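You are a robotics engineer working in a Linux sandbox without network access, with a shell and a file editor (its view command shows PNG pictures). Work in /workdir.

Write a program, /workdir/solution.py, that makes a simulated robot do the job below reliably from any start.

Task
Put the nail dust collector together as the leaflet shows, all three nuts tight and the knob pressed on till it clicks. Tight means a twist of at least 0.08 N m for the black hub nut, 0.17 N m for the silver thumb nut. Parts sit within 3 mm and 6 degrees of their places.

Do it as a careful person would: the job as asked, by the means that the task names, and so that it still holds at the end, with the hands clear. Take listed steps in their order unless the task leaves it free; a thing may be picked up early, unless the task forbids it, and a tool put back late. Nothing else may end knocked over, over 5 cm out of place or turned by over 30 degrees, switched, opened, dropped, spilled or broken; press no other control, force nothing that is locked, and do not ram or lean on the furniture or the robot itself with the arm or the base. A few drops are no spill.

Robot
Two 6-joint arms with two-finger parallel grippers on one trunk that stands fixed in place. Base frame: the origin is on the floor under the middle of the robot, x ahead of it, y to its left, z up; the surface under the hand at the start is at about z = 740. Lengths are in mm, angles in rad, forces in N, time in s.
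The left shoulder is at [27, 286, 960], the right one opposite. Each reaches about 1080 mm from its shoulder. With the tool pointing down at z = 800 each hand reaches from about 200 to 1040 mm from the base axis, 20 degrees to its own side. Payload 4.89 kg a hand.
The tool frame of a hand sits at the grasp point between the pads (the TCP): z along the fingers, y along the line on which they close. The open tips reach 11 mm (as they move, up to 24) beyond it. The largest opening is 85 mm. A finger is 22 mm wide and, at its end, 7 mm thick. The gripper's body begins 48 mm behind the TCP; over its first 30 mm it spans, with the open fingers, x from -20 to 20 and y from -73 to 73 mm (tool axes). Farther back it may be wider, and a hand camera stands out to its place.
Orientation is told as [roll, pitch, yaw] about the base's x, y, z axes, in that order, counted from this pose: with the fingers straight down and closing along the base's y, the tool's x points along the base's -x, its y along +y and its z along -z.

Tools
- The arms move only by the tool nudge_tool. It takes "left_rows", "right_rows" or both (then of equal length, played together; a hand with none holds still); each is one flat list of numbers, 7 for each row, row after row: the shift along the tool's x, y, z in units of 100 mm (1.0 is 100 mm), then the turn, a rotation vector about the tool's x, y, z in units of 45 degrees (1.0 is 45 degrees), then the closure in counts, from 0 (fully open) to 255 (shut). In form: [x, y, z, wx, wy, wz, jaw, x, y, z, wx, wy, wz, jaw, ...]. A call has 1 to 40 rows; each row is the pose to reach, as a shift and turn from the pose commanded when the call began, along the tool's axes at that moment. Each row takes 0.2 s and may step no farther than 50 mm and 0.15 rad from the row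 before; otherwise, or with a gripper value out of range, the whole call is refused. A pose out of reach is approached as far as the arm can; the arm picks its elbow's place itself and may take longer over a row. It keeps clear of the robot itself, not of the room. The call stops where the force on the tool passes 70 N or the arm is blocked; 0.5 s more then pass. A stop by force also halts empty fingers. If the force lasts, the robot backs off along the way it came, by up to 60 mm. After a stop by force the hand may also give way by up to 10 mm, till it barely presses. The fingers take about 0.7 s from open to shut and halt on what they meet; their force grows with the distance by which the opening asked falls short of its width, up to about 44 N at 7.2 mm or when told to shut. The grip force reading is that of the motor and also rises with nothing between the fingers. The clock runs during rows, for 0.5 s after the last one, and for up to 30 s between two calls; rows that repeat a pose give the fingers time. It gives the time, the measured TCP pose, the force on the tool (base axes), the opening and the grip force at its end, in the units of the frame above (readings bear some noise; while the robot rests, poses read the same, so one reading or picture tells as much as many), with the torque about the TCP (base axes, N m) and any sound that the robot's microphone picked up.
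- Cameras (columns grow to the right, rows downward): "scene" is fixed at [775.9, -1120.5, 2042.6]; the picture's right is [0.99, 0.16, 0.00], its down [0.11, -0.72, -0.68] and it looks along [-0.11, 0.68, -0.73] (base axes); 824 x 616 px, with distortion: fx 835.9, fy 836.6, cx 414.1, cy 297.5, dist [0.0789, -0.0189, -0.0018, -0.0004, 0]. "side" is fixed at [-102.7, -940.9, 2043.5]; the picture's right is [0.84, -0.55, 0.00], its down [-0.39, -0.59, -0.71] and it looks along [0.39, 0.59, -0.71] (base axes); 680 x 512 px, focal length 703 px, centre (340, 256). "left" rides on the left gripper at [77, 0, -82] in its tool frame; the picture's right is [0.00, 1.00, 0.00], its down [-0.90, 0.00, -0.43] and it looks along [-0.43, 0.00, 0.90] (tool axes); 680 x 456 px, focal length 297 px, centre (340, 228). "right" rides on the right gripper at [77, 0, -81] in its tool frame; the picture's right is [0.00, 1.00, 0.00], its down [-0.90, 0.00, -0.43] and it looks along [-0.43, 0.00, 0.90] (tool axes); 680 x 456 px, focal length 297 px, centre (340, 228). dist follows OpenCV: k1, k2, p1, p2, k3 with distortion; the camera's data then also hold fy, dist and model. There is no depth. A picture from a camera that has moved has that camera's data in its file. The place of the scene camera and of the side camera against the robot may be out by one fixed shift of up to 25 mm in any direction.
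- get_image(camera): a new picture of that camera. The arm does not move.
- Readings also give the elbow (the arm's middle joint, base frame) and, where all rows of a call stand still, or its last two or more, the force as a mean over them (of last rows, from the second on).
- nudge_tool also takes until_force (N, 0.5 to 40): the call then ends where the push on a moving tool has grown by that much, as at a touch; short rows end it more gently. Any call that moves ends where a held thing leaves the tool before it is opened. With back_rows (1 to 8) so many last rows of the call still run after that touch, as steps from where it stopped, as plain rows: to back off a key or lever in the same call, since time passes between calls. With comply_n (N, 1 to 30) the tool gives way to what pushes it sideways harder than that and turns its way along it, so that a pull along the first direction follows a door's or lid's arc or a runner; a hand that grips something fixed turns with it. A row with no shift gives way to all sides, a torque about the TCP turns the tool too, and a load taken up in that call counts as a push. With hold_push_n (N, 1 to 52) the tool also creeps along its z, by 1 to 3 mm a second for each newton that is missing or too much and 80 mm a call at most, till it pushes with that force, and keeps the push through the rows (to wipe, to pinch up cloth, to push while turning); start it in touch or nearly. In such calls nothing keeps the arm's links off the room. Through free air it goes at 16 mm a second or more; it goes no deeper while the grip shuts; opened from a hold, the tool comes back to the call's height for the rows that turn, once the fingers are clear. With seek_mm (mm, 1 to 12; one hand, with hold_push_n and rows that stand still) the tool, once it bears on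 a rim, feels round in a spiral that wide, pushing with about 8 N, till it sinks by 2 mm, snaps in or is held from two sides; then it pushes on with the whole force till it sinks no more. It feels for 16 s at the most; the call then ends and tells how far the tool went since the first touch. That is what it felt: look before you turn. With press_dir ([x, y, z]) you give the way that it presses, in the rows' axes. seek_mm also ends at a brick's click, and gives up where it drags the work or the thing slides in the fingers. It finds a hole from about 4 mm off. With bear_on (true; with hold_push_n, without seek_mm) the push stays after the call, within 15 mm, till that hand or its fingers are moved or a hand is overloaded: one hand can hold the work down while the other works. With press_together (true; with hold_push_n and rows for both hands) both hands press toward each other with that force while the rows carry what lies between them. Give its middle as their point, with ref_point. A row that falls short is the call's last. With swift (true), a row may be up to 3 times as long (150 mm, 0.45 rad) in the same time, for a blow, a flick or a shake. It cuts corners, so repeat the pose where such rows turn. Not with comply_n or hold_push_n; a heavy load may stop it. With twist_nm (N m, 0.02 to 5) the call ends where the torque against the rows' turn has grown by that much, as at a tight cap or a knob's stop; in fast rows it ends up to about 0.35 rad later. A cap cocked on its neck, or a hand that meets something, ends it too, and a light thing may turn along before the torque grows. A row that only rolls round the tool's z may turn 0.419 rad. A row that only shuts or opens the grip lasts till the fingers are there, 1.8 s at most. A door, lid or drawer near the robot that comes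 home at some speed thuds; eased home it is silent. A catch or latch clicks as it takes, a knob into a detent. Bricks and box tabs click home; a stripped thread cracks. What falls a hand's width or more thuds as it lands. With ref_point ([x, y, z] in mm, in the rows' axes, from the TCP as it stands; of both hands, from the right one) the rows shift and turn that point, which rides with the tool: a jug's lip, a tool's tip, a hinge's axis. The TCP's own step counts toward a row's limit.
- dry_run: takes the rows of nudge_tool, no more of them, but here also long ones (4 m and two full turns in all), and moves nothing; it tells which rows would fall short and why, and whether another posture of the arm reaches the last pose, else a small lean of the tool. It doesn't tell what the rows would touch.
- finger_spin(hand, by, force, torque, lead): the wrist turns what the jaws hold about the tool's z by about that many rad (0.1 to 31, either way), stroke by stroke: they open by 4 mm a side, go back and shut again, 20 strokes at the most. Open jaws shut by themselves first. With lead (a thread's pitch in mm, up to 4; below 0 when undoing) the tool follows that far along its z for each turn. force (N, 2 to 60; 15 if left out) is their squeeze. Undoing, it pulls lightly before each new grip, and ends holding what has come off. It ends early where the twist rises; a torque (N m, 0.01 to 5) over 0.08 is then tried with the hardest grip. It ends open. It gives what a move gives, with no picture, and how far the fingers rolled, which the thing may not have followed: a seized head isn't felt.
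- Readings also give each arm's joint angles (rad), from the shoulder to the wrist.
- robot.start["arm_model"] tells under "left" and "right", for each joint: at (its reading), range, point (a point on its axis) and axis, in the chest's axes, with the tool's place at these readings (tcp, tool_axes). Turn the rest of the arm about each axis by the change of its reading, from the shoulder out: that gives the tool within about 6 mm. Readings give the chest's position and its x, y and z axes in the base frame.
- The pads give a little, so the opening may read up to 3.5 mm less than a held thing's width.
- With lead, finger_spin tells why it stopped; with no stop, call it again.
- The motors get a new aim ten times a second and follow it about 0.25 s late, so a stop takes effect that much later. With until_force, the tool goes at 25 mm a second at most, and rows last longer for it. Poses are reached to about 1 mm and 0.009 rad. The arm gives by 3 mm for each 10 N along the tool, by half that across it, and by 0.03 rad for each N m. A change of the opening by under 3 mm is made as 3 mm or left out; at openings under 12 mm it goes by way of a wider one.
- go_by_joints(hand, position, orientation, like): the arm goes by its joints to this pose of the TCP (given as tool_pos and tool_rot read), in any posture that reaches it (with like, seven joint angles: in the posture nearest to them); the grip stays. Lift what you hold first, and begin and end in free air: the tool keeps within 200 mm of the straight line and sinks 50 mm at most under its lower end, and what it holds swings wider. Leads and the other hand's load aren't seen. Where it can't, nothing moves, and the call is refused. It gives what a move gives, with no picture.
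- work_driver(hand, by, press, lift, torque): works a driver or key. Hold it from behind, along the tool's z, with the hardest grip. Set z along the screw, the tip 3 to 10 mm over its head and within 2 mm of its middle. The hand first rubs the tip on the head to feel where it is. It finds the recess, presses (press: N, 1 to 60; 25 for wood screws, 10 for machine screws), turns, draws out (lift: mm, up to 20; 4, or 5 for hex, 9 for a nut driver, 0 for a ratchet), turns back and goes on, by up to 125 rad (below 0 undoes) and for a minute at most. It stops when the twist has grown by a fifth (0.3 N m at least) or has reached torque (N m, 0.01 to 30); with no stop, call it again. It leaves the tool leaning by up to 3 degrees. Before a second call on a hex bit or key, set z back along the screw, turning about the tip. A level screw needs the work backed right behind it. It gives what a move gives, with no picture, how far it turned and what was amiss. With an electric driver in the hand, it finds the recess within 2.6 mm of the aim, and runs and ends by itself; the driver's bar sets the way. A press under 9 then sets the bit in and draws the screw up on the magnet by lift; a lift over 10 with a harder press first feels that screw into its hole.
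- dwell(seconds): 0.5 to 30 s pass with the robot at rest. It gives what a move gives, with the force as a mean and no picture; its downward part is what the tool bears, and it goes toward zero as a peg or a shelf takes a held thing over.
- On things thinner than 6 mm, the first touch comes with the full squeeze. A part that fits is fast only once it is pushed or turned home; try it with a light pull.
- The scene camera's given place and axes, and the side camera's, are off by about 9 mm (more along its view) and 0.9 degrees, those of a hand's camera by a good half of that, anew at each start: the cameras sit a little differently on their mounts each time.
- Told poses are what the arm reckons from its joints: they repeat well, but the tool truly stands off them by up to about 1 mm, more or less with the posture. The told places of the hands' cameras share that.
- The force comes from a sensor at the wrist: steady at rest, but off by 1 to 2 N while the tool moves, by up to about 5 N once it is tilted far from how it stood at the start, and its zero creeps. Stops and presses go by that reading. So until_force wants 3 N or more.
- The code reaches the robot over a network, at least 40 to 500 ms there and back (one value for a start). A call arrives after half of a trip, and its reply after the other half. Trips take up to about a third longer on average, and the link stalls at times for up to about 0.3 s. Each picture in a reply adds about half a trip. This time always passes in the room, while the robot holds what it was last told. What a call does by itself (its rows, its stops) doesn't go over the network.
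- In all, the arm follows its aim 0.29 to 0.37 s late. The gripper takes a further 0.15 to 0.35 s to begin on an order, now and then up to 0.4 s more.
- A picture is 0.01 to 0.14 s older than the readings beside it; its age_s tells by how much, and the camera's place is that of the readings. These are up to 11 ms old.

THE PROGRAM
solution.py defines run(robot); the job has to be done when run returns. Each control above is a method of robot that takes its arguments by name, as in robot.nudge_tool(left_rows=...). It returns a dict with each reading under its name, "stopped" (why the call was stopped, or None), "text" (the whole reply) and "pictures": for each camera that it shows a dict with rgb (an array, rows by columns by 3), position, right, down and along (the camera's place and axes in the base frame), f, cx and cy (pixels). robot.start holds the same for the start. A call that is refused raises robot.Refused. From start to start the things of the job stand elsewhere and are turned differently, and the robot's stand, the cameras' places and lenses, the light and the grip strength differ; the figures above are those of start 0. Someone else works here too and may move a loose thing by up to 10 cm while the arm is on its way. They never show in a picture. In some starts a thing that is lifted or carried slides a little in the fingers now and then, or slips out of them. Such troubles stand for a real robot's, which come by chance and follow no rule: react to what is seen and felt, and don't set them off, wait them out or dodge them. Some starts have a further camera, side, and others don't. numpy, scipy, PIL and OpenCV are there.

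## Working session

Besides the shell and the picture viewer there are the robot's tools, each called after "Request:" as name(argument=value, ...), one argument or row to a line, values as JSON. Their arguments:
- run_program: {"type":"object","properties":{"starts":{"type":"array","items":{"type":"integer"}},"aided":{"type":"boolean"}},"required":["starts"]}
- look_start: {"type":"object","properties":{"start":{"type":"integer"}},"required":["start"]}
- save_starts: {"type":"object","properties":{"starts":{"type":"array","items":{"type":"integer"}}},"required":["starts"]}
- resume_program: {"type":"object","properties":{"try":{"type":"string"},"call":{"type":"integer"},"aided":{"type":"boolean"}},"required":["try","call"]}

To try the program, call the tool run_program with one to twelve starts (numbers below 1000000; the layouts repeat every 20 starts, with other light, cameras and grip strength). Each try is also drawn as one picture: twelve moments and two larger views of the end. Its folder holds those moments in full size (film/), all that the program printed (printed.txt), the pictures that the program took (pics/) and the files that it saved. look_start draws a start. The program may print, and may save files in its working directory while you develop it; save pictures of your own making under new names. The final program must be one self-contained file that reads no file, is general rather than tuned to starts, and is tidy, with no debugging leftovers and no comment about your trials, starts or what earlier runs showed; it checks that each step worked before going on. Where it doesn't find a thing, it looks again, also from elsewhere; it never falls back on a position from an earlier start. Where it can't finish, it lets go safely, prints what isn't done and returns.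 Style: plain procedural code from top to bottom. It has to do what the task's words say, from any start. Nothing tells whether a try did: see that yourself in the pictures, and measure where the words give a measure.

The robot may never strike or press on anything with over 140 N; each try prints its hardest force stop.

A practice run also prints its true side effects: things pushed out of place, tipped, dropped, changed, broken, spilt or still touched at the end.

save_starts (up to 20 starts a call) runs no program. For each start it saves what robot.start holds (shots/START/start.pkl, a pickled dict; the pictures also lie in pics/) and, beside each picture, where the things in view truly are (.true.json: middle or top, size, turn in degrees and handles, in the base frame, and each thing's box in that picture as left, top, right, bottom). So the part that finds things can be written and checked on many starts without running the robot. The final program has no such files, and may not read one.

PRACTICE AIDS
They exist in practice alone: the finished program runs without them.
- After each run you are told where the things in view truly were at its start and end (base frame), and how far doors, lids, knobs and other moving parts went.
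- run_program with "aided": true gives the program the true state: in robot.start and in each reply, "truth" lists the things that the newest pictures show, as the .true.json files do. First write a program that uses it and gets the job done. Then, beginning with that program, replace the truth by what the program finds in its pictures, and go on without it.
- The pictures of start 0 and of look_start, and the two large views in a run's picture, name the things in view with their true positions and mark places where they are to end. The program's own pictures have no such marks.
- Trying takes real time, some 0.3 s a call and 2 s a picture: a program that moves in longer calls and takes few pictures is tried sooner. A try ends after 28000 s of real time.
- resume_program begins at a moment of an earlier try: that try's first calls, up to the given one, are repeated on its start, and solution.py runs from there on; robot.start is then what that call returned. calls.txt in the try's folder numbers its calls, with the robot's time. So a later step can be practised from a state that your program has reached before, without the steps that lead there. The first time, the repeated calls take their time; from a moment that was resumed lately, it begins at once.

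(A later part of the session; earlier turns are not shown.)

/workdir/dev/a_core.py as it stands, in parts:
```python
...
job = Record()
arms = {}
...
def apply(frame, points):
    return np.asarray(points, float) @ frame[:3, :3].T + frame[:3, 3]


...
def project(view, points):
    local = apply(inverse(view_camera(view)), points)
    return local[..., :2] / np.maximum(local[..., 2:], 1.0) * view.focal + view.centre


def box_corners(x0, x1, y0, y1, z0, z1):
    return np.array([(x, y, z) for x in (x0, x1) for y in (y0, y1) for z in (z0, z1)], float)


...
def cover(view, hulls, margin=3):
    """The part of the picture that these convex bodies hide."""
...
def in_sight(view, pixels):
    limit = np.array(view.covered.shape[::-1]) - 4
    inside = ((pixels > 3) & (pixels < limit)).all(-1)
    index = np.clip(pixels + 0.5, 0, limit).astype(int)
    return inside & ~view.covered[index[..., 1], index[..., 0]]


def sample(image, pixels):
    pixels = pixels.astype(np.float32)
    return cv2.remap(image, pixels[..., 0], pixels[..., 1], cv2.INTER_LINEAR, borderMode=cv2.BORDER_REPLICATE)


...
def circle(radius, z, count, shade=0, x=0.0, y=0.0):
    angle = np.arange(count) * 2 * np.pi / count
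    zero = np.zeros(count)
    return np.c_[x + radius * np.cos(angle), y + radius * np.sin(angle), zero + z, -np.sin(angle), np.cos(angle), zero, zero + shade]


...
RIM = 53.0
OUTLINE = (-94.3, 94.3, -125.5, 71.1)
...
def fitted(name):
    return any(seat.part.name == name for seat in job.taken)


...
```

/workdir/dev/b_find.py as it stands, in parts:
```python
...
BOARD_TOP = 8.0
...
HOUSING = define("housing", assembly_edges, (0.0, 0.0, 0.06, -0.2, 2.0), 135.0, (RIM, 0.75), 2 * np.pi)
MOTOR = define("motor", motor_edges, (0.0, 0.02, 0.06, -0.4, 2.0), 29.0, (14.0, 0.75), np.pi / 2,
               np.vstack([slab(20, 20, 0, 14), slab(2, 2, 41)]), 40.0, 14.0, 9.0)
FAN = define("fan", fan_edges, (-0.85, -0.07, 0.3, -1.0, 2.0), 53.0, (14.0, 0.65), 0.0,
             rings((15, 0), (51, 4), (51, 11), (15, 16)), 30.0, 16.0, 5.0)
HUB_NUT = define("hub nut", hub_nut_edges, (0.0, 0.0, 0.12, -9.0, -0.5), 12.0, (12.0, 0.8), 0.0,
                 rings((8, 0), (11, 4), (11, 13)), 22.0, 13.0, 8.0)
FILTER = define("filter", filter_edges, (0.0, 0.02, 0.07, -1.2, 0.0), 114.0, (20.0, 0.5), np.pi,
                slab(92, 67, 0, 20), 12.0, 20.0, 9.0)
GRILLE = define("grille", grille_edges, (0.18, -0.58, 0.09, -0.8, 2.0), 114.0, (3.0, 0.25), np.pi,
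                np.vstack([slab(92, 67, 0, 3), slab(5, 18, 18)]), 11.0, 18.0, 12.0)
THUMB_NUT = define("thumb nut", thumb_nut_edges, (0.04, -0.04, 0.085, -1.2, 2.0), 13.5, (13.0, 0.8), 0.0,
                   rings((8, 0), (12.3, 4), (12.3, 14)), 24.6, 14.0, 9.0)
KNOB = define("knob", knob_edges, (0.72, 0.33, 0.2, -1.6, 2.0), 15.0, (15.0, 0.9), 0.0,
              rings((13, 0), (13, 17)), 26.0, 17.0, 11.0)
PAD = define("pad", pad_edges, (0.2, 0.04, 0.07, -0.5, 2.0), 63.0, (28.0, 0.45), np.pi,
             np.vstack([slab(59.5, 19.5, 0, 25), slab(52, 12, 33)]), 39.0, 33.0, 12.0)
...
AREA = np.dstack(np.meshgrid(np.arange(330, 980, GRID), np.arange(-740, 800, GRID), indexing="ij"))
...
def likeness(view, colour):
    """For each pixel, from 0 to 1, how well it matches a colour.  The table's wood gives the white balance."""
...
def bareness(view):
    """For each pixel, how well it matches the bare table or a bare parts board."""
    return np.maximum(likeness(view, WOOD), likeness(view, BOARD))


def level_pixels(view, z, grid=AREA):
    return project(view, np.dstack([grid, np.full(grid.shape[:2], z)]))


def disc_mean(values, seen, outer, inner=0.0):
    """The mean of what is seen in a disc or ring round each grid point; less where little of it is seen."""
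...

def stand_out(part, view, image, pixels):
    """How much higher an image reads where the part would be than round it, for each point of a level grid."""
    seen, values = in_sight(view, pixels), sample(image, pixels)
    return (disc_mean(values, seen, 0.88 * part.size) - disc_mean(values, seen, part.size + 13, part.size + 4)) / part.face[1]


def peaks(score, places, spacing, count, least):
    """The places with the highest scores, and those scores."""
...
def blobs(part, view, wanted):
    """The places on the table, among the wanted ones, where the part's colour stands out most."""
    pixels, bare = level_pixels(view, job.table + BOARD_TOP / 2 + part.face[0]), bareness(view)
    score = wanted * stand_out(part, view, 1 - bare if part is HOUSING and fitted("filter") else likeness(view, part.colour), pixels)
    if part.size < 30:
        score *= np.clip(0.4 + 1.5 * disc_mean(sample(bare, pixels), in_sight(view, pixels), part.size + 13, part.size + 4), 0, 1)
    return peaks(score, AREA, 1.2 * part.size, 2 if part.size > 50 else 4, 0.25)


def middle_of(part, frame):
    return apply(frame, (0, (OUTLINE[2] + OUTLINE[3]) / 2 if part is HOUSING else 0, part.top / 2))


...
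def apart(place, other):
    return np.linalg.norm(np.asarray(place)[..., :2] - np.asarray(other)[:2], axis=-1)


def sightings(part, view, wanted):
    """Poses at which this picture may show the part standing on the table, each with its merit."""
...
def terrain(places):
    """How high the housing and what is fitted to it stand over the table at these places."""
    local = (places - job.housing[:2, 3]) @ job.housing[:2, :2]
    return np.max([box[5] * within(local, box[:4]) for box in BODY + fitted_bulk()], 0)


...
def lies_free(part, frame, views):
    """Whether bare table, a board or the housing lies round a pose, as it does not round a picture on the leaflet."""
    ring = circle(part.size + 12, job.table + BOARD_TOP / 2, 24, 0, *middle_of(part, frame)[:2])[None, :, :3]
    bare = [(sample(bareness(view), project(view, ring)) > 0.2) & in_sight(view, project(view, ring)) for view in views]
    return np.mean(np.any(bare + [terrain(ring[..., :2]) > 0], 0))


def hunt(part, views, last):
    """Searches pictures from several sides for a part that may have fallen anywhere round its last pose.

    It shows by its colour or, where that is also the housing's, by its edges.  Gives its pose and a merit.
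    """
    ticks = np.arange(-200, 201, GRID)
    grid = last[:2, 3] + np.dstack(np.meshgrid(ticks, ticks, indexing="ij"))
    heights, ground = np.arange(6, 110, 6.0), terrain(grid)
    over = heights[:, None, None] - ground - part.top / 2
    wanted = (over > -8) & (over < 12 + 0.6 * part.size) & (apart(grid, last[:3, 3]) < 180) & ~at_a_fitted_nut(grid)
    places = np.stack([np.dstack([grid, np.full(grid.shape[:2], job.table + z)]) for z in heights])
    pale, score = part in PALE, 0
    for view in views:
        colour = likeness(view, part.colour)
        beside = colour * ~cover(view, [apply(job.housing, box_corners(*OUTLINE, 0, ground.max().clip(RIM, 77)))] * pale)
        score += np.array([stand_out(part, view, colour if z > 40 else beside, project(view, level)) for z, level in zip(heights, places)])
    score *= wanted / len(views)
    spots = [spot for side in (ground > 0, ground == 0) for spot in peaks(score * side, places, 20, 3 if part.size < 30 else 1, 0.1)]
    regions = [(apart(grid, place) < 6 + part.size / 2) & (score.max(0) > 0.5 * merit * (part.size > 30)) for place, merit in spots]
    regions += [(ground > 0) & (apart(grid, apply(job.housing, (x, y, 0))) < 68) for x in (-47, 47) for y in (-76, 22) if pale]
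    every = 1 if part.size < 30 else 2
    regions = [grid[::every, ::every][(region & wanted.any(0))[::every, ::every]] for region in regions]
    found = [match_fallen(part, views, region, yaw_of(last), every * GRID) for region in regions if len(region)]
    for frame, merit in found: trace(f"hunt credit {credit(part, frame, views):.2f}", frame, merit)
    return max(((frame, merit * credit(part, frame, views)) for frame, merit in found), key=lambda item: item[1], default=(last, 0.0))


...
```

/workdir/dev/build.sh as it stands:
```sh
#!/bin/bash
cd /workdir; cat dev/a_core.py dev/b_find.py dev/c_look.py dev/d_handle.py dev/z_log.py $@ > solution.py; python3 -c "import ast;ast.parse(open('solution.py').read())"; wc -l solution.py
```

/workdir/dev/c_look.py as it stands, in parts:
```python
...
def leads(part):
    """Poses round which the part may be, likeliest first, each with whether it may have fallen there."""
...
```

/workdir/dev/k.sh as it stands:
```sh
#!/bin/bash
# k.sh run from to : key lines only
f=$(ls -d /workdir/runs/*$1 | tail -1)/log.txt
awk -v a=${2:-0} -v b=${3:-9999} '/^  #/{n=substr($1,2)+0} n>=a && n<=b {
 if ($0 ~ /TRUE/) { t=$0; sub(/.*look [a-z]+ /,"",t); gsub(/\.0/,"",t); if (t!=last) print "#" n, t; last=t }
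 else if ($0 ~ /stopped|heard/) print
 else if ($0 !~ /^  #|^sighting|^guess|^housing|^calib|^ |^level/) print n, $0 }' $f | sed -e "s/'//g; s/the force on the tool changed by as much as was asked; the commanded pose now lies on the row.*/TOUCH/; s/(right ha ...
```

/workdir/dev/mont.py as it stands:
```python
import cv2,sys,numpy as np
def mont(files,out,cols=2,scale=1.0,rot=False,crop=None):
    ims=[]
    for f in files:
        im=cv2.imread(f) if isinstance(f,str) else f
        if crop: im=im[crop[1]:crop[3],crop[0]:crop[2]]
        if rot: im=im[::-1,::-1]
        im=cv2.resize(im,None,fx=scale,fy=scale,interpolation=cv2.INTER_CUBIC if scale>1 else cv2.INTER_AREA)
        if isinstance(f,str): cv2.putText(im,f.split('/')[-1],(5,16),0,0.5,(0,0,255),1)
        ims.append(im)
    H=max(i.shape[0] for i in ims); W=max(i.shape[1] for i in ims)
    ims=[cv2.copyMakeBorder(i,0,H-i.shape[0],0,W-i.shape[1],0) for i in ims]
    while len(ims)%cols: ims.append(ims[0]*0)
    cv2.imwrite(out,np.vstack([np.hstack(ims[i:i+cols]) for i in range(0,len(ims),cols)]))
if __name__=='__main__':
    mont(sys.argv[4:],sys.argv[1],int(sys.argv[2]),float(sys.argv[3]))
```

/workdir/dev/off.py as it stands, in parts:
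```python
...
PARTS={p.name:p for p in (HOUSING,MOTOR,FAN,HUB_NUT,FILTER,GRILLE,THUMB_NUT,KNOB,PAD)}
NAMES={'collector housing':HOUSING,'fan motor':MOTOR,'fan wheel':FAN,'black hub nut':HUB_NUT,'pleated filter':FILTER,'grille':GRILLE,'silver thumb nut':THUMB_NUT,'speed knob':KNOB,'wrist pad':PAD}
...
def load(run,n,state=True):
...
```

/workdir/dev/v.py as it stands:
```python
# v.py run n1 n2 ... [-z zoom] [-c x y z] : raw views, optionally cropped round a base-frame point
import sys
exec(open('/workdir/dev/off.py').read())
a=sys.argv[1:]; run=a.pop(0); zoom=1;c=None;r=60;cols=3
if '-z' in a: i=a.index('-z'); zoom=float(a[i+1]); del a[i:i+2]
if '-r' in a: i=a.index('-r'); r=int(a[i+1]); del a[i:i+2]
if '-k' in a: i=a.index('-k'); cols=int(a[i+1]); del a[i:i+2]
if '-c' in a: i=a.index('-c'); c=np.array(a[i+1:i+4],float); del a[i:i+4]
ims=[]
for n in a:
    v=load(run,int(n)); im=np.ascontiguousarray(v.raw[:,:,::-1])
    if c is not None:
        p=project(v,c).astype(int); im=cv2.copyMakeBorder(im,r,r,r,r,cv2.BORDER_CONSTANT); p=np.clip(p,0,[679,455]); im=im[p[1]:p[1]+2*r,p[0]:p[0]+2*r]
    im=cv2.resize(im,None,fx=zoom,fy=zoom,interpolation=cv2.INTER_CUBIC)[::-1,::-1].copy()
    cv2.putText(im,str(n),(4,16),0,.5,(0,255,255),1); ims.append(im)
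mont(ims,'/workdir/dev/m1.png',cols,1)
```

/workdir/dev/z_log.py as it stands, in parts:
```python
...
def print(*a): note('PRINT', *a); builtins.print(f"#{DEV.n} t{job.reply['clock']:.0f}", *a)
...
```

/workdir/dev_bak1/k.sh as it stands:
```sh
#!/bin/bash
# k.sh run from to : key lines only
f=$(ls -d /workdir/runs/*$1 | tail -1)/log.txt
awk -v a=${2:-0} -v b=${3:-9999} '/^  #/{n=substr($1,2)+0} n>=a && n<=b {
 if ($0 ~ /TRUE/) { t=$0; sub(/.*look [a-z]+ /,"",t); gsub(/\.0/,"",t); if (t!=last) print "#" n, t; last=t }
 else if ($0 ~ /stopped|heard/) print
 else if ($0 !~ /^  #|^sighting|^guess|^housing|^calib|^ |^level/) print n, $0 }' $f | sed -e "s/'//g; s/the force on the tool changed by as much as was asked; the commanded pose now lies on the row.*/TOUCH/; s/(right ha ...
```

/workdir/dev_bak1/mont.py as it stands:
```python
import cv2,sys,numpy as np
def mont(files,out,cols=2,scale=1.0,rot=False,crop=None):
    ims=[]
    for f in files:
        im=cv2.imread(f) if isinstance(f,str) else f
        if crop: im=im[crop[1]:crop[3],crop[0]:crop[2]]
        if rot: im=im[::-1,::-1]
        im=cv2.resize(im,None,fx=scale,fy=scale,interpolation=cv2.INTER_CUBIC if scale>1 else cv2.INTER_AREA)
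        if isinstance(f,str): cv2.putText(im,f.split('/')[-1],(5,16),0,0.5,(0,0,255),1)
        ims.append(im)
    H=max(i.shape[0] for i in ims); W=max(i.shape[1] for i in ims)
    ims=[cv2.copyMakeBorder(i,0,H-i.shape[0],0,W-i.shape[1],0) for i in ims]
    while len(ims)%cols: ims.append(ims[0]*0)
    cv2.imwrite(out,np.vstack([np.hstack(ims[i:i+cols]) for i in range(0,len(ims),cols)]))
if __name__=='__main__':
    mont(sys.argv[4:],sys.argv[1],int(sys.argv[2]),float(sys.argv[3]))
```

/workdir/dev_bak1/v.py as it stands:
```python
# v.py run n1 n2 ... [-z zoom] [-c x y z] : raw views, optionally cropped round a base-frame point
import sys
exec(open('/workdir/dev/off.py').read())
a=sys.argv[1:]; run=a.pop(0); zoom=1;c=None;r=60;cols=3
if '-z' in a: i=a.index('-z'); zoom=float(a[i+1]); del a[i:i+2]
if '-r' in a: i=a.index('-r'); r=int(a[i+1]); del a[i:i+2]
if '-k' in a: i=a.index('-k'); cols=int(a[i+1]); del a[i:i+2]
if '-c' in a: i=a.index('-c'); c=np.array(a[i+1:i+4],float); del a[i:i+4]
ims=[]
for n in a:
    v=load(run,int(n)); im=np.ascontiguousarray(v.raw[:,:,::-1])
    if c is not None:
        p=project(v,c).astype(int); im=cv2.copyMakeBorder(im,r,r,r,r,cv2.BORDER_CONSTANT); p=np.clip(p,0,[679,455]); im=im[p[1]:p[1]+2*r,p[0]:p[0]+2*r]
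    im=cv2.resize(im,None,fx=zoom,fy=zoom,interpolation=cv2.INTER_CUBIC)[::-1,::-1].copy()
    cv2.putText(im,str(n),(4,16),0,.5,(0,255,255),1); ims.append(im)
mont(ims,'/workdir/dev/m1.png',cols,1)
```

```bash
cd /workdir; bash dev/k.sh start72 231 420 150 | head -70; grep -n "guess" runs/011_start72/log.txt | sed -n 1,40p | cut -c1-110; python3 dev/v.py 011_start72 3 6 -k 2
```

```text
#231 TRUE [685,-27,824] yaw 79 tilt 0 TRUE [778,-337,747] yaw -79 tilt 0
231 confirm [-77.52 -0.42 78.01] yaw 0.0 tilt 1.1 0.71
231 PRINT thumb nut: fitted
231 STEP thumb nut 231
 #235 t542.3 l 9r p[563.2 640.2 917.5] y-0 e[-59. -101.7 16.9] F[0.5,0.0,0.4] Mz0.02 g84.7/0.1 the left forearm leant on something,up to 83 N hardest 
PRINT thumb nut: stopped in row 8 : the arm was blocked (forearm on something outside)
 #240 t556.3 l 9r p[563.8 641.5 917.7] y-0 e[-58.4 -100.4 17.1] F[0.2,0.2,0.3] Mz0.01 g84.7/0.1 the left forearm leant on something,up to 89 N hardest
PRINT thumb nut: stopped in row 8 : the arm was blocked (forearm on something outside)
 #245 t570.3 l 9r p[563.9 642.1 917.9] y-0 e[-58.3 -99.8 17.3] F[0.4,-0.8,0.7] Mz0.01 g84.7/0.1 the left forearm leant on something,up to 70 N hardest
PRINT thumb nut: stopped in row 8 : the arm was blocked (forearm on something outside)
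 #250 t584.2 l 9r p[564. 642.3 917.9] y-0 e[-58.2 -99.6 17.3] F[0.4,0.2,0.4] Mz0.03 g84.7/0.0 the left forearm leant on something,up to 84 N hardest p
PRINT thumb nut: stopped in row 8 : the arm was blocked (forearm on something outside)
 #255 t598.1 l 9r p[563.7 640.7 916.8] y-0 e[-58.5 -101.2 16.2] F[0.4,0.1,0.5] Mz0.03 g84.7/0.1 the left forearm leant on something,up to 75 N hardest
PRINT thumb nut: stopped in row 8 : the arm was blocked (forearm on something outside)
 #260 t612.0 l 9r p[563. 640.1 917.] y-0 e[-59.2 -101.8 16.4] F[0.8,0.1,0.3] Mz0.0 g84.7/0.1 the left forearm leant on something,up to 74 N hardest pr
PRINT thumb nut: stopped in row 8 : the arm was blocked (forearm on something outside)
 #265 t626.1 l 9r p[564.1 641.1 917.9] y-0 e[-58.1 -100.8 17.3] F[0.1,0.0,-0.3] Mz0.01 g84.7/0.1 the left forearm leant on something,up to 68 N hardes
PRINT thumb nut: stopped in row 8 : the arm was blocked (forearm on something outside)
 #270 t640.0 l 9r p[563.3 641.1 916.6] y-0 e[-58.9 -100.8 16.] F[0.4,-0.1,0.4] Mz0.01 g84.7/0.0 the left forearm leant on something,up to 60 N hardest
PRINT thumb nut: stopped in row 8 : the arm was blocked (forearm on something outside)
 #275 t654.0 l 9r p[566. 642.3 916.] y-0 e[-56.2 -99.6 15.4] F[0.2,0.0,-0.3] Mz0.01 g84.7/0.1 the left forearm leant on something,up to 141 N hardest 
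PRINT thumb nut: stopped in row 8 : the arm was blocked
 #280 t668.1 l 9r p[564.7 641. 917.3] y-0 e[-57.5 -100.9 16.7] F[0.3,0.7,0.1] Mz-0.02 g84.7/0.1 the left forearm leant on something,up to 83 N hardest
PRINT thumb nut: stopped in row 8 : the arm was blocked (forearm on something outside)
 #285 t682.3 l 9r p[564.1 641.3 917.1] y-0 e[-58.1 -100.6 16.5] F[0.4,0.4,-0.4] Mz0.02 g84.7/0.1 the left forearm leant on something,up to 92 N hardes
PRINT thumb nut: stopped in row 8 : the arm was blocked (forearm on something outside)
 #290 t696.5 l 9r p[572.8 640.3 916.6] y-2 e[-49.4 -101.6 16.] F[0.3,0.5,-0.2] Mz0.01 g84.7/0.2 the left forearm leant on something,up to 312 N hardes
PRINT thumb nut: stopped in row 8 : the arm was blocked (forearm on something outside)
 #295 t710.7 l 9r p[566.9 641.1 915.3] y-1 e[-55.3 -100.8 14.7] F[0.5,0.5,0.0] Mz0.01 g84.7/0.0 the left forearm leant on something,up to 142 N hardes
PRINT thumb nut: stopped in row 8 : the arm was blocked (forearm on something outside)
 #300 t725.7 l 9r p[564. 641.6 917.3] y-0 e[-58.2 -100.3 16.7] F[0.4,-0.1,0.3] Mz0.03 g84.7/0.0 the left forearm leant on something,up to 66 N hardest
PRINT thumb nut: stopped in row 8 : the arm was blocked (forearm on something outside)
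PRINT Stopped: the thumb nut could not be fitted: stopped in row 8 : the arm was blocked (forearm on something outside)
301 PRINT real 3093 cpu 30
28:guess [ 646.61 -121.85  744.17] yaw 0.2 tilt 0.0 1.00
68:guess [ 753.37 -149.28  744.72] yaw -0.0 tilt 0.0 1.00
108:guess [ 650.38 -208.72  744.14] yaw -0.0 tilt 0.0 0.96
182:guess [860.34 381.33 749.85] yaw 176.6 tilt 0.0 0.98
224:guess [672.35 341.38 748.71] yaw 88.8 tilt 0.0 0.86
267:guess [ 706.36 -230.05  743.13] yaw -0.0 tilt 0.0 0.67
346:guess [ 943.09 -239.65  744.42] yaw -0.0 tilt 0.0 0.34
353:guess [666.71 741.83 745.65] yaw 0.0 tilt 0.0 0.27
357:guess [ 943.09 -239.65  744.42] yaw -0.0 tilt 0.0 0.34
365:guess [666.71 741.83 745.65] yaw 0.0 tilt 0.0 0.27
369:guess [ 943.09 -239.65  744.42] yaw -0.0 tilt 0.0 0.34
377:guess [666.71 741.83 745.65] yaw 0.0 tilt 0.0 0.27
381:guess [ 943.09 -239.65  744.42] yaw -0.0 tilt 0.0 0.34
389:guess [666.71 741.83 745.65] yaw 0.0 tilt 0.0 0.27
393:guess [ 943.09 -239.65  744.42] yaw -0.0 tilt 0.0 0.34
401:guess [666.71 741.83 745.65] yaw 0.0 tilt 0.0 0.27
405:guess [ 943.09 -239.65  744.42] yaw -0.0 tilt 0.0 0.34
413:guess [666.71 741.83 745.65] yaw 0.0 tilt 0.0 0.27
417:guess [ 943.09 -239.65  744.42] yaw -0.0 tilt 0.0 0.34
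425:guess [666.71 741.83 745.65] yaw 0.0 tilt 0.0 0.27
429:guess [ 943.09 -239.65  744.42] yaw -0.0 tilt 0.0 0.34
437:guess [666.71 741.83 745.65] yaw 0.0 tilt 0.0 0.27
441:guess [ 943.09 -239.65  744.42] yaw -0.0 tilt 0.0 0.34
449:guess [666.71 741.83 745.65] yaw 0.0 tilt 0.0 0.27
453:guess [ 943.09 -239.65  744.42] yaw -0.0 tilt 0.0 0.34
461:guess [666.71 741.83 745.65] yaw 0.0 tilt 0.0 0.27
465:guess [ 943.09 -239.65  744.42] yaw -0.0 tilt 0.0 0.34
473:guess [666.71 741.83 745.65] yaw 0.0 tilt 0.0 0.27
477:guess [ 943.09 -239.65  744.42] yaw -0.0 tilt 0.0 0.34
485:guess [666.71 741.83 745.65] yaw 0.0 tilt 0.0 0.27
489:guess [ 943.09 -239.65  744.42] yaw -0.0 tilt 0.0 0.34
497:guess [666.71 741.83 745.65] yaw 0.0 tilt 0.0 0.27
501:guess [ 943.09 -239.65  744.42] yaw -0.0 tilt 0.0 0.34
509:guess [666.71 741.83 745.65] yaw 0.0 tilt 0.0 0.27
```

View /workdir/dev/m1.png

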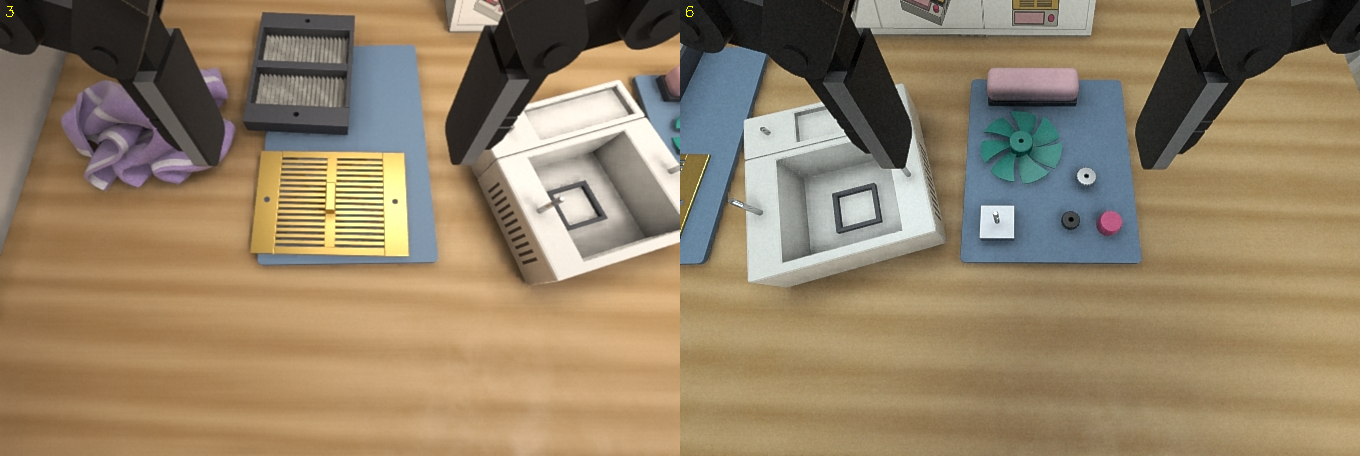

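```bash
cd /workdir; cat > dev/t27.py <<'E'
# true/false leads on stored surveys
exec(open('/workdir/dev/off.py').read())
def truths(run):
    out={}
    for f in sorted(glob.glob(run+'/v*.pkl'))[:12]:
        for t in pickle.load(open(f,'rb'))['truth'] or []:
            if t['name'] in NAMES:
                L=out.setdefault(NAMES[t['name']].name,[])
                if not any(apart(t['centre'],c)<8 for c in L): L.append(t['centre'])
    return out
rows=[]
for run in sorted(glob.glob('/workdir/runs/01[01]_*')):
    ss=sorted(glob.glob(run+'/s*.pkl'),key=lambda f:int(re.findall(r'(\d+)\.pkl',f)[0]))
    ss=[s for s in ss if 'solution' not in s]
    first=pickle.load(open(ss[0],'rb')); last=pickle.load(open(ss[-1],'rb'))
    n0=int(re.findall(r'(\d+)\.pkl',ss[0])[0])
    ns=sorted({n for s in ss for n in pickle.load(open(s,'rb'))['job']['surveys'].values()})
    for n in ns:
        v=load(run,n)
        if n<=n0:
            for h,a in first['arms'].items(): vars(arms[h]).update(a)
            job.housing,job.table=first['job']['housing'],first['job']['table']
            v=load(run,n,state=False)
        tr={}
        for t in v.d['truth'] or []:
            if t['name'] in NAMES: tr.setdefault(NAMES[t['name']].name,[]).append(t['centre'])
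        for part in (MOTOR,FAN,HUB_NUT,FILTER,GRILLE,THUMB_NUT,KNOB,PAD):
            got=sightings(part,v,terrain(AREA)==0)
            hit=set()
            for frame,merit in got:
                m=middle_of(part,frame); d=[apart(m,c) for c in tr.get(part.name,[])]
                true=bool(d) and min(d)<14+0.3*part.size
                if true: hit.add(int(np.argmin(d)))
                ring = circle(part.size + 12, job.table + BOARD_TOP / 2, 24, 0, *m[:2])[None, :, :3]
                px=project(v,ring); seen=in_sight(v,px); bare=(sample(bareness(v),px)>0.2)
                rows.append(dict(run=run[-11:],n=n,part=part.name,true=true,merit=merit,place=m,rel=m[:2]-middle_of(HOUSING,job.housing)[:2],seen=seen.mean(),bare=(bare&seen).mean(),free=lies_free(part,frame,[v])))
            for i,c in enumerate(tr.get(part.name,[])):
                px=project(v,np.array(c,float))
                if i not in hit and in_sight(v,px) and terrain(np.array(c[:2]))==0: rows.append(dict(run=run[-11:],n=n,part=part.name,true=None,merit=0,place=np.array(c),rel=np.array(c[:2])-middle_of(HOUSING,job.housing)[:2],px=px))
pickle.dump(rows,open('/tmp/leads.pkl','wb'))
for name in PARTS:
    T=sorted(r['merit'] for r in rows if r['part']==name and r['true'])
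    F=sorted((r['merit'] for r in rows if r['part']==name and r['true'] is False),reverse=True)
    M=[r for r in rows if r['part']==name and r['true'] is None]
    print(name,'true',len(T),np.array(T[:12]),'false',len(F),sum(f>0.22 for f in F),np.array(F[:10]),'missed',len(M))
E
time python3 dev/t27.py
```

```text
housing true 0 [] false 0 0 [] missed 0
motor true 27 [0.75 0.8  0.84 0.84 0.84 0.86 0.87 0.87 0.89 0.89 0.92 0.94] false 0 0 [] missed 0
fan true 30 [0.72 0.72 0.75 0.79 0.88 0.88 0.95 0.95 0.96 0.96 0.96 0.97] false 0 0 [] missed 0
hub nut true 26 [0.25 0.36 0.38 0.4  0.43 0.46 0.67 0.68 0.77 0.79 0.79 0.82] false 0 0 [] missed 0
filter true 39 [0.08 0.19 0.23 0.37 0.39 0.39 0.39 0.39 0.4  0.43 0.48 0.53] false 0 0 [] missed 1
grille true 25 [0.11 0.55 0.69 0.71 0.76 0.81 0.83 0.84 0.86 0.88 0.9  0.91] false 0 0 [] missed 2
thumb nut true 44 [0.52 0.53 0.53 0.58 0.6  0.64 0.67 0.67 0.68 0.69 0.72 0.72] false 0 0 [] missed 3
knob true 34 [0.58 0.64 0.64 0.65 0.66 0.66 0.67 0.67 0.68 0.7  0.72 0.72] false 0 0 [] missed 0
pad true 37 [0.19 0.21 0.61 0.66 0.77 0.79 0.82 0.85 0.86 0.87 0.91 0.93] false 0 0 [] missed 0
real	2m45.088s
user	2m36.928s
sys	0m8.258s
```

```bash
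cd /workdir; cat > dev/t28.py <<'E'
import pickle,numpy as np
np.set_printoptions(precision=2,suppress=True,linewidth=200)
rows=pickle.load(open('/tmp/leads.pkl','rb'))
for name in ['motor','fan','hub nut','filter','grille','thumb nut','knob','pad']:
    R=[r for r in rows if r['part']==name and r['true'] is not None]
    T=[r for r in R if r['true']]; F=sorted([r for r in R if not r['true']],key=lambda r:-r['merit'])
    print('==',name,len(T),len(F),sum(r['merit']>.22 for r in F))
    print('  true free min',np.sort([r['free'] for r in T])[:8],'share',np.sort([r['bare']/max(r['seen'],.01) for r in T])[:8], 'rel y',min(r['rel'][1] for r in T).round(),max(r['rel'][1] for r in T).round(),'rel x',min(r['rel'][0] for r in T).round(),max(r['rel'][0] for r in T).round())
    for r in F[:9 if name in('motor','thumb nut','hub nut') else 4]:
        if r['merit']>.2: print('  F',r['run'],r['n'],'%.2f'%r['merit'],r['place'].round(),r['rel'].round(),'seen %.2f bare %.2f free %.2f'%(r['seen'],r['bare'],r['free']))
    for r in rows:
        if r['part']==name and r['true'] is None: print('  missed',r['run'],r['n'],r['place'],r['px'].round())
E
python3 dev/t28.py
```

```text
== motor 27 187 57
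  true free min [0.79 0.83 0.92 0.92 0.92 0.96 0.96 0.96] share [0.83 0.92 0.92 0.92 0.96 0.96 0.96 0.96] rel y -240.0 -159.0 rel x -160.0 8.0
  F 011_start63 6 0.54 [766. 110. 751.] [ 96. 114.] seen 0.67 bare 0.29 free 0.46
  F 011_start63 48 0.52 [766. 110. 751.] [ 96. 114.] seen 0.67 bare 0.29 free 0.46
  F 011_start85 6 0.46 [573. 192. 752.] [-57. 130.] seen 1.00 bare 0.50 free 0.75
  F 011_start69 258 0.46 [776. 120. 752.] [ 93. 121.] seen 0.67 bare 0.25 free 0.42
  F 010_start41 6 0.45 [840. -12. 751.] [115. -58.] seen 0.58 bare 0.46 free 0.79
  F 011_start64 3 0.43 [822. 199. 751.] [123.  43.] seen 0.58 bare 0.46 free 0.75
  F 011_start60 3 0.42 [757. -73. 752.] [ 112. -114.] seen 1.00 bare 0.33 free 0.46
  F 010_start50 3 0.39 [754. -55. 751.] [ 102. -122.] seen 1.00 bare 0.38 free 0.50
  F 010_start65 6 0.38 [578. 189. 752.] [-55. 129.] seen 1.00 bare 0.50 free 0.75
== fan 30 2 1
  true free min [0.71 0.71 0.71 0.75 0.79 0.83 0.88 0.88] share [0.89 0.92 0.95 0.95 0.96 0.96 0.96 1.  ] rel y -227.0 -184.0 rel x -44.0 113.0
  F 011_start62 3 0.29 [721. -65. 753.] [  68. -171.] seen 0.75 bare 0.12 free 0.17
== hub nut 26 190 69
  true free min [0.92 1.   1.   1.   1.   1.   1.   1.  ] share [0.92 1.   1.   1.   1.   1.   1.   1.  ] rel y -375.0 -216.0 rel x -139.0 13.0
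  F 010_start57 6 0.42 [763. 286. 750.] [144. 213.] seen 0.67 bare 0.29 free 0.29
  F 010_start67 3 0.36 [ 802. -119.  753.] [  64. -291.] seen 0.62 bare 0.46 free 0.46
  F 010_start44 3 0.30 [871. -19. 751.] [ 171. -175.] seen 0.50 bare 0.38 free 0.38
  F 011_start79 3 0.29 [844. 189. 751.] [217. 195.] seen 0.71 bare 0.12 free 0.12
  F 010_start51 3 0.28 [797. 332. 751.] [198. 293.] seen 1.00 bare 0.21 free 0.21
  F 011_start74 3 0.28 [804. 380. 751.] [204. 284.] seen 1.00 bare 0.21 free 0.21
  F 011_start85 3 0.28 [803. 355. 751.] [172. 293.] seen 1.00 bare 0.21 free 0.21
  F 011_start71 3 0.28 [797. 333. 750.] [199. 294.] seen 1.00 bare 0.21 free 0.21
  F 010_start50 3 0.28 [831. -64. 751.] [ 180. -130.] seen 0.79 bare 0.58 free 0.58
== filter 39 30 1
  true free min [0.08 0.12 0.12 0.12 0.17 0.17 0.17 0.21] share [0.14 0.33 0.33 0.43 0.44 0.5  0.54 0.55] rel y 195.0 326.0 rel x 40.0 196.0
  F 010_start59 6 0.25 [705. 209. 754.] [ 77. 214.] seen 0.50 bare 0.17 free 0.25
  missed 010_start59 6 [776. 245. 758.] [643. 322.]
== grille 25 48 15
  true free min [0.58 0.71 0.71 0.71 0.71 0.75 0.79 0.79] share [0.58 0.65 0.71 0.71 0.75 0.79 0.79 0.83] rel y 15.0 349.0 rel x -169.0 28.0
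  F 011_start85 3 0.57 [451. 380. 758.] [-179.  318.] seen 0.62 bare 0.54 free 0.54
  F 010_start65 3 0.56 [452. 378. 759.] [-180.  318.] seen 0.62 bare 0.58 free 0.58
  F 010_start58 6 0.41 [674. 259. 753.] [-59. 261.] seen 0.54 bare 0.42 free 0.42
  F 011_start66 253 0.36 [768. -58. 753.] [ 72. -18.] seen 0.83 bare 0.38 free 0.67
  missed 010_start65 3 [519. 325. 757.] [340. 123.]
  missed 011_start85 3 [519. 325. 757.] [333. 125.]
== thumb nut 44 191 78
  true free min [0.54 0.58 0.71 0.88 0.88 0.88 0.92 0.92] share [0.71 0.88 0.88 0.92 0.92 0.92 0.92 0.92] rel y -408.0 -282.0 rel x -68.0 198.0
  F 011_start79 6 0.55 [ 893. -221.  751.] [ 267. -216.] seen 0.71 bare 0.62 free 0.62
  F 011_start69 3 0.54 [890. -20. 751.] [205. -20.] seen 0.50 bare 0.38 free 0.38
  F 011_start71 3 0.49 [841.  13. 750.] [243. -26.] seen 0.54 bare 0.38 free 0.38
  F 010_start41 3 0.47 [938. 155. 751.] [213. 110.] seen 0.54 bare 0.46 free 0.46
  F 011_start60 3 0.46 [826. -15. 752.] [181. -56.] seen 0.62 bare 0.50 free 0.50
  F 010_start51 6 0.44 [846. 260. 753.] [247. 221.] seen 0.62 bare 0.46 free 0.46
  F 011_start79 3 0.43 [898. 177. 751.] [272. 182.] seen 0.96 bare 0.67 free 0.67
  F 011_start62 6 0.43 [ 612. -123.  749.] [ -41. -229.] seen 1.00 bare 1.00 free 1.00
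  F 011_start69 3 0.42 [ 894. -126.  751.] [ 209. -126.] seen 0.71 bare 0.50 free 0.50
  missed 010_start51 6 [ 600. -243.  755.] [258. 195.]
  missed 010_start55 6 [ 605. -253.  755.] [253. 201.]
  missed 010_start65 6 [ 605. -253.  755.] [250. 206.]
== knob 34 0 0
  true free min [0.92 0.92 0.92 0.92 0.92 0.92 0.96 0.96] share [0.92 0.92 0.92 0.92 0.92 0.92 0.96 0.96] rel y -376.0 -224.0 rel x -163.0 -10.0
== pad 37 16 4
  true free min [0.04 0.33 0.38 0.46 0.54 0.62 0.67 0.67] share [0.2  0.58 0.67 0.71 0.73 0.73 0.75 0.75] rel y -338.0 -169.0 rel x 70.0 233.0
  F 011_start64 3 0.58 [ 858. -116.  762.] [ 159. -272.] seen 0.38 bare 0.25 free 0.25
  F 011_start62 3 0.47 [784. -82. 761.] [ 131. -188.] seen 0.50 bare 0.21 free 0.21
  F 011_start64 3 0.30 [941. 231. 761.] [242.  75.] seen 0.62 bare 0.42 free 0.42
  F 010_start56 6 0.23 [563. 126. 760.] [-87. -24.] seen 1.00 bare 0.58 free 1.00
```

```bash
cd /workdir; python3 - <<'E'
exec(open('/workdir/dev/off.py').read())
ims=[]
for run,n in (('010_start65',3),('010_start65',6),('010_start55',6),('011_start79',6)):
    v=load(run,n); im=np.ascontiguousarray(v.raw[::-1,::-1,::-1]); cv2.putText(im,f'{run} {n}',(4,446),0,.5,(0,0,255),1); ims.append(im)
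mont(ims,'/workdir/dev/m1.png',2,1)
E
grep -n "STEP grille" -A12 runs/010_start65/log.txt | cut -c1-150
```

```text
276:STEP grille 191
277-  #192 t370.1 l 2r p[636.   85.9 857. ] y-57 e[-0.2 -0.2 -0.1] F[-0.2, -0.9, -0.5] Mz0.02 g85.2/0.1
278-  #193 look left TRUE [519.0, 325.0, 757.0] yaw -39.0 tilt 0
279-  #194 t374.0 l 16r p[636.5  86.3 856.5] y57 e[ 0.3  0.2 -0.6] F[0.4, -0.7, -0.8] Mz0.01 g85.2/0.0
280-  #195 look left TRUE [519.0, 325.0, 757.0] yaw -39.0 tilt 0
281-housing [636.56  86.3  742.18] yaw -10.7 tilt 0.0 0.62
282-housing alone [635.92  86.45 741.82] yaw -10.7 tilt 0.0 0.75
283-guess [452.23 378.1  750.15] yaw 141.1 tilt 0.0 0.56
284-  #196 t377.7 l 11r p[407.6 377.5 900.6] y-0 e[-0.1 -0.6 -0.5] F[-0.1, -0.7, -0.2] Mz0.02 g85.2/0.0
285-  #197 look left TRUE [519.0, 325.0, 757.0] yaw -39.0 tilt 0
286-sighting [519.58 324.87 749.6 ] yaw 141.2 tilt 0.0 0.87
287-  #198 t380.6 l 9r p[520.  324.8 857.4] y57 e[ 0.4 -0.1  0.3] F[-0.4, -0.5, -0.4] Mz-0.01 g85.2/0.0
288-  #199 look left TRUE [519.0, 325.0, 757.0] yaw -39.0 tilt 0
```

View /workdir/dev/m1.png

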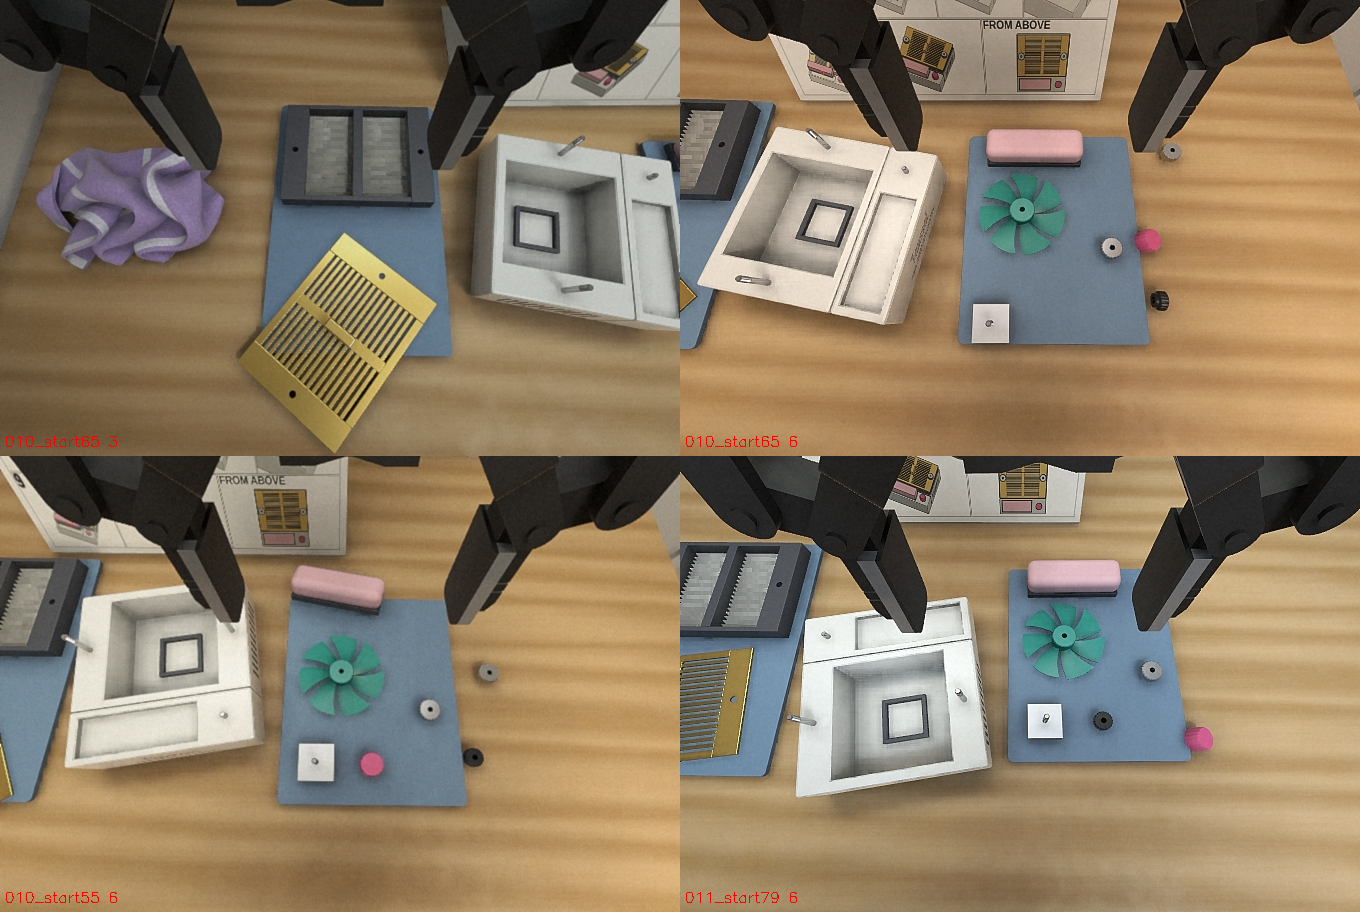

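```bash
cd /workdir; python3 - <<'E'
import re
p='dev/b_find.py'; s=open(p).read()
s=s.replace('''def stand_out(part, view, image, pixels):
    """How much higher an image reads where the part would be than round it, for each point of a level grid."""
    seen, values = in_sight(view, pixels), sample(image, pixels)
    return (disc_mean(values, seen, 0.88 * part.size) - disc_mean(values, seen, part.size + 13, part.size + 4)) / part.face[1]
''','''def stand_out(part, view, image, pixels, strictness=1.0):
    """How much higher an image reads where the part would be than round it, for each point of a level grid."""
    seen, values = in_sight(view, pixels), sample(image, pixels)
    return (disc_mean(values, seen, 0.88 * part.size) - strictness * disc_mean(values, seen, part.size + 13, part.size + 4)) / part.face[1]


def beside_housing(view, image):
    """The image with the housing, and what is fitted to it, blanked out."""
    return image * ~cover(view, [apply(job.housing, box_corners(*OUTLINE, 0, 77 if fitted("filter") else RIM))], 5)
''')
s=s.replace('''    pixels, bare = level_pixels(view, job.table + BOARD_TOP / 2 + part.face[0]), bareness(view)
    score = wanted * stand_out(part, view, 1 - bare if part is HOUSING and fitted("filter") else likeness(view, part.colour), pixels)
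    if part.size < 30:
        score *= np.clip(0.4 + 1.5 * disc_mean(sample(bare, pixels), in_sight(view, pixels), part.size + 13, part.size + 4), 0, 1)
    return peaks(score, AREA, 1.2 * part.size, 2 if part.size > 50 else 4, 0.25)
''','''    pixels = level_pixels(view, job.table + BOARD_TOP / 2 + part.face[0])
    image = 1 - bareness(view) if part is HOUSING and fitted("filter") else likeness(view, part.colour)
    if part.size > 30:
        return peaks(wanted * stand_out(part, view, image, pixels), AREA, 1.2 * part.size, 2, 0.25)
    clearing = disc_mean(sample(bareness(view), pixels) > 0.2, in_sight(view, pixels), part.size + 16, part.size + 7)
    score = stand_out(part, view, beside_housing(view, image), pixels, 2.5).clip(0, 1.2) * np.clip(2 * clearing - 0.4, 0, 1)
    return peaks(wanted * score, AREA, 1.2 * part.size, 4, 0.2)
''')
s=s.replace('''        beside = colour * ~cover(view, [apply(job.housing, box_corners(*OUTLINE, 0, ground.max().clip(RIM, 77)))] * pale)
''','''        beside = beside_housing(view, colour) if pale else colour
''')
open(p,'w').write(s)
s=open('dev/t27.py').read()
s=s.replace("true=bool(d) and min(d)<14+0.3*part.size","true=bool(d and min(d)<14+0.3*part.size)").replace("(MOTOR,FAN,HUB_NUT,FILTER,GRILLE,THUMB_NUT,KNOB,PAD)","(MOTOR,HUB_NUT,THUMB_NUT,KNOB)").replace("'/workdir/runs/01[01]_*'","'/workdir/runs/01[01]_*'")
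open('dev/t27.py','w').write(s)
s=open('dev/t28.py').read()
s=s.replace("['motor','fan','hub nut','filter','grille','thumb nut','knob','pad']","['motor','hub nut','thumb nut','knob']")
open('dev/t28.py','w').write(s)
E
time python3 dev/t27.py | grep -v "true 0"; python3 dev/t28.py
```

```text
motor true 27 [0.74 0.8  0.82 0.84 0.84 0.84 0.87 0.87 0.87 0.89 0.89 0.92] false 49 3 [0.28 0.26 0.23 0.21 0.2  0.2  0.2  0.13 0.13 0.12] missed 0
hub nut true 26 [0.25 0.36 0.38 0.4  0.43 0.45 0.67 0.68 0.77 0.78 0.79 0.82] false 35 0 [0.2  0.18 0.18 0.17 0.16 0.15 0.15 0.15 0.13 0.13] missed 0
thumb nut true 47 [0.37 0.46 0.47 0.52 0.53 0.55 0.58 0.59 0.6  0.64 0.66 0.66] false 78 17 [0.42 0.37 0.36 0.33 0.32 0.31 0.3  0.3  0.29 0.27] missed 0
knob true 34 [0.58 0.64 0.64 0.65 0.66 0.66 0.67 0.67 0.68 0.7  0.72 0.72] false 0 0 [] missed 0
== motor 27 49 3
  true free min [0.79 0.83 0.92 0.92 0.92 0.96 0.96 0.96] share [0.83 0.92 0.92 0.92 0.96 0.96 0.96 0.96] rel y -240.0 -159.0 rel x -160.0 8.0
  F 011_start63 6 0.28 [ 909. -178.  751.] [ 238. -174.] seen 0.79 bare 0.50 free 0.50
  F 011_start63 48 0.26 [ 907. -178.  751.] [ 237. -174.] seen 0.79 bare 0.54 free 0.54
  F 011_start79 3 0.23 [918. 164. 752.] [291. 169.] seen 0.46 bare 0.42 free 0.42
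  F 011_start72 6 0.21 [ 962. -235.  752.] [ 271. -290.] seen 0.71 bare 0.54 free 0.54
  F 011_start85 6 0.20 [826. 143. 752.] [196.  82.] seen 0.54 bare 0.54 free 0.54
  F 011_start85 284 0.20 [829. 146. 752.] [199.  84.] seen 0.54 bare 0.50 free 0.50
== hub nut 26 35 0
  true free min [0.92 1.   1.   1.   1.   1.   1.   1.  ] share [0.92 1.   1.   1.   1.   1.   1.   1.  ] rel y -375.0 -216.0 rel x -139.0 13.0
  F 010_start57 3 0.20 [750. -92. 751.] [ 132. -165.] seen 1.00 bare 0.67 free 0.67
== thumb nut 47 78 17
  true free min [0.54 0.58 0.71 0.88 0.88 0.88 0.92 0.92] share [0.71 0.88 0.88 0.92 0.92 0.92 0.92 0.92] rel y -408.0 -282.0 rel x -68.0 198.0
  F 011_start62 6 0.42 [ 612. -123.  749.] [ -41. -229.] seen 1.00 bare 1.00 free 1.00
  F 011_start79 6 0.37 [ 595. -241.  750.] [ -32. -236.] seen 1.00 bare 1.00 free 1.00
  F 011_start79 6 0.36 [ 893. -221.  751.] [ 267. -216.] seen 0.71 bare 0.62 free 0.62
  F 011_start64 6 0.33 [ 626. -151.  749.] [ -73. -307.] seen 1.00 bare 0.96 free 0.96
  F 011_start60 3 0.32 [826. -15. 752.] [181. -56.] seen 0.62 bare 0.50 free 0.50
  F 011_start69 6 0.31 [ 596. -239.  750.] [ -88. -240.] seen 1.00 bare 1.00 free 1.00
  F 010_start67 40 0.30 [ 598. -107.  750.] [-140. -278.] seen 1.00 bare 1.00 free 1.00
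  F 010_start67 6 0.30 [ 598. -107.  750.] [-140. -279.] seen 1.00 bare 1.00 free 1.00
  F 011_start72 6 0.29 [ 649. -208.  751.] [ -42. -263.] seen 1.00 bare 1.00 free 1.00
== knob 34 0 0
  true free min [0.92 0.92 0.92 0.92 0.92 0.92 0.96 0.96] share [0.92 0.92 0.92 0.92 0.92 0.92 0.96 0.96] rel y -376.0 -224.0 rel x -163.0 -10.0
real	1m15.998s
user	1m11.534s
sys	0m4.615s
```

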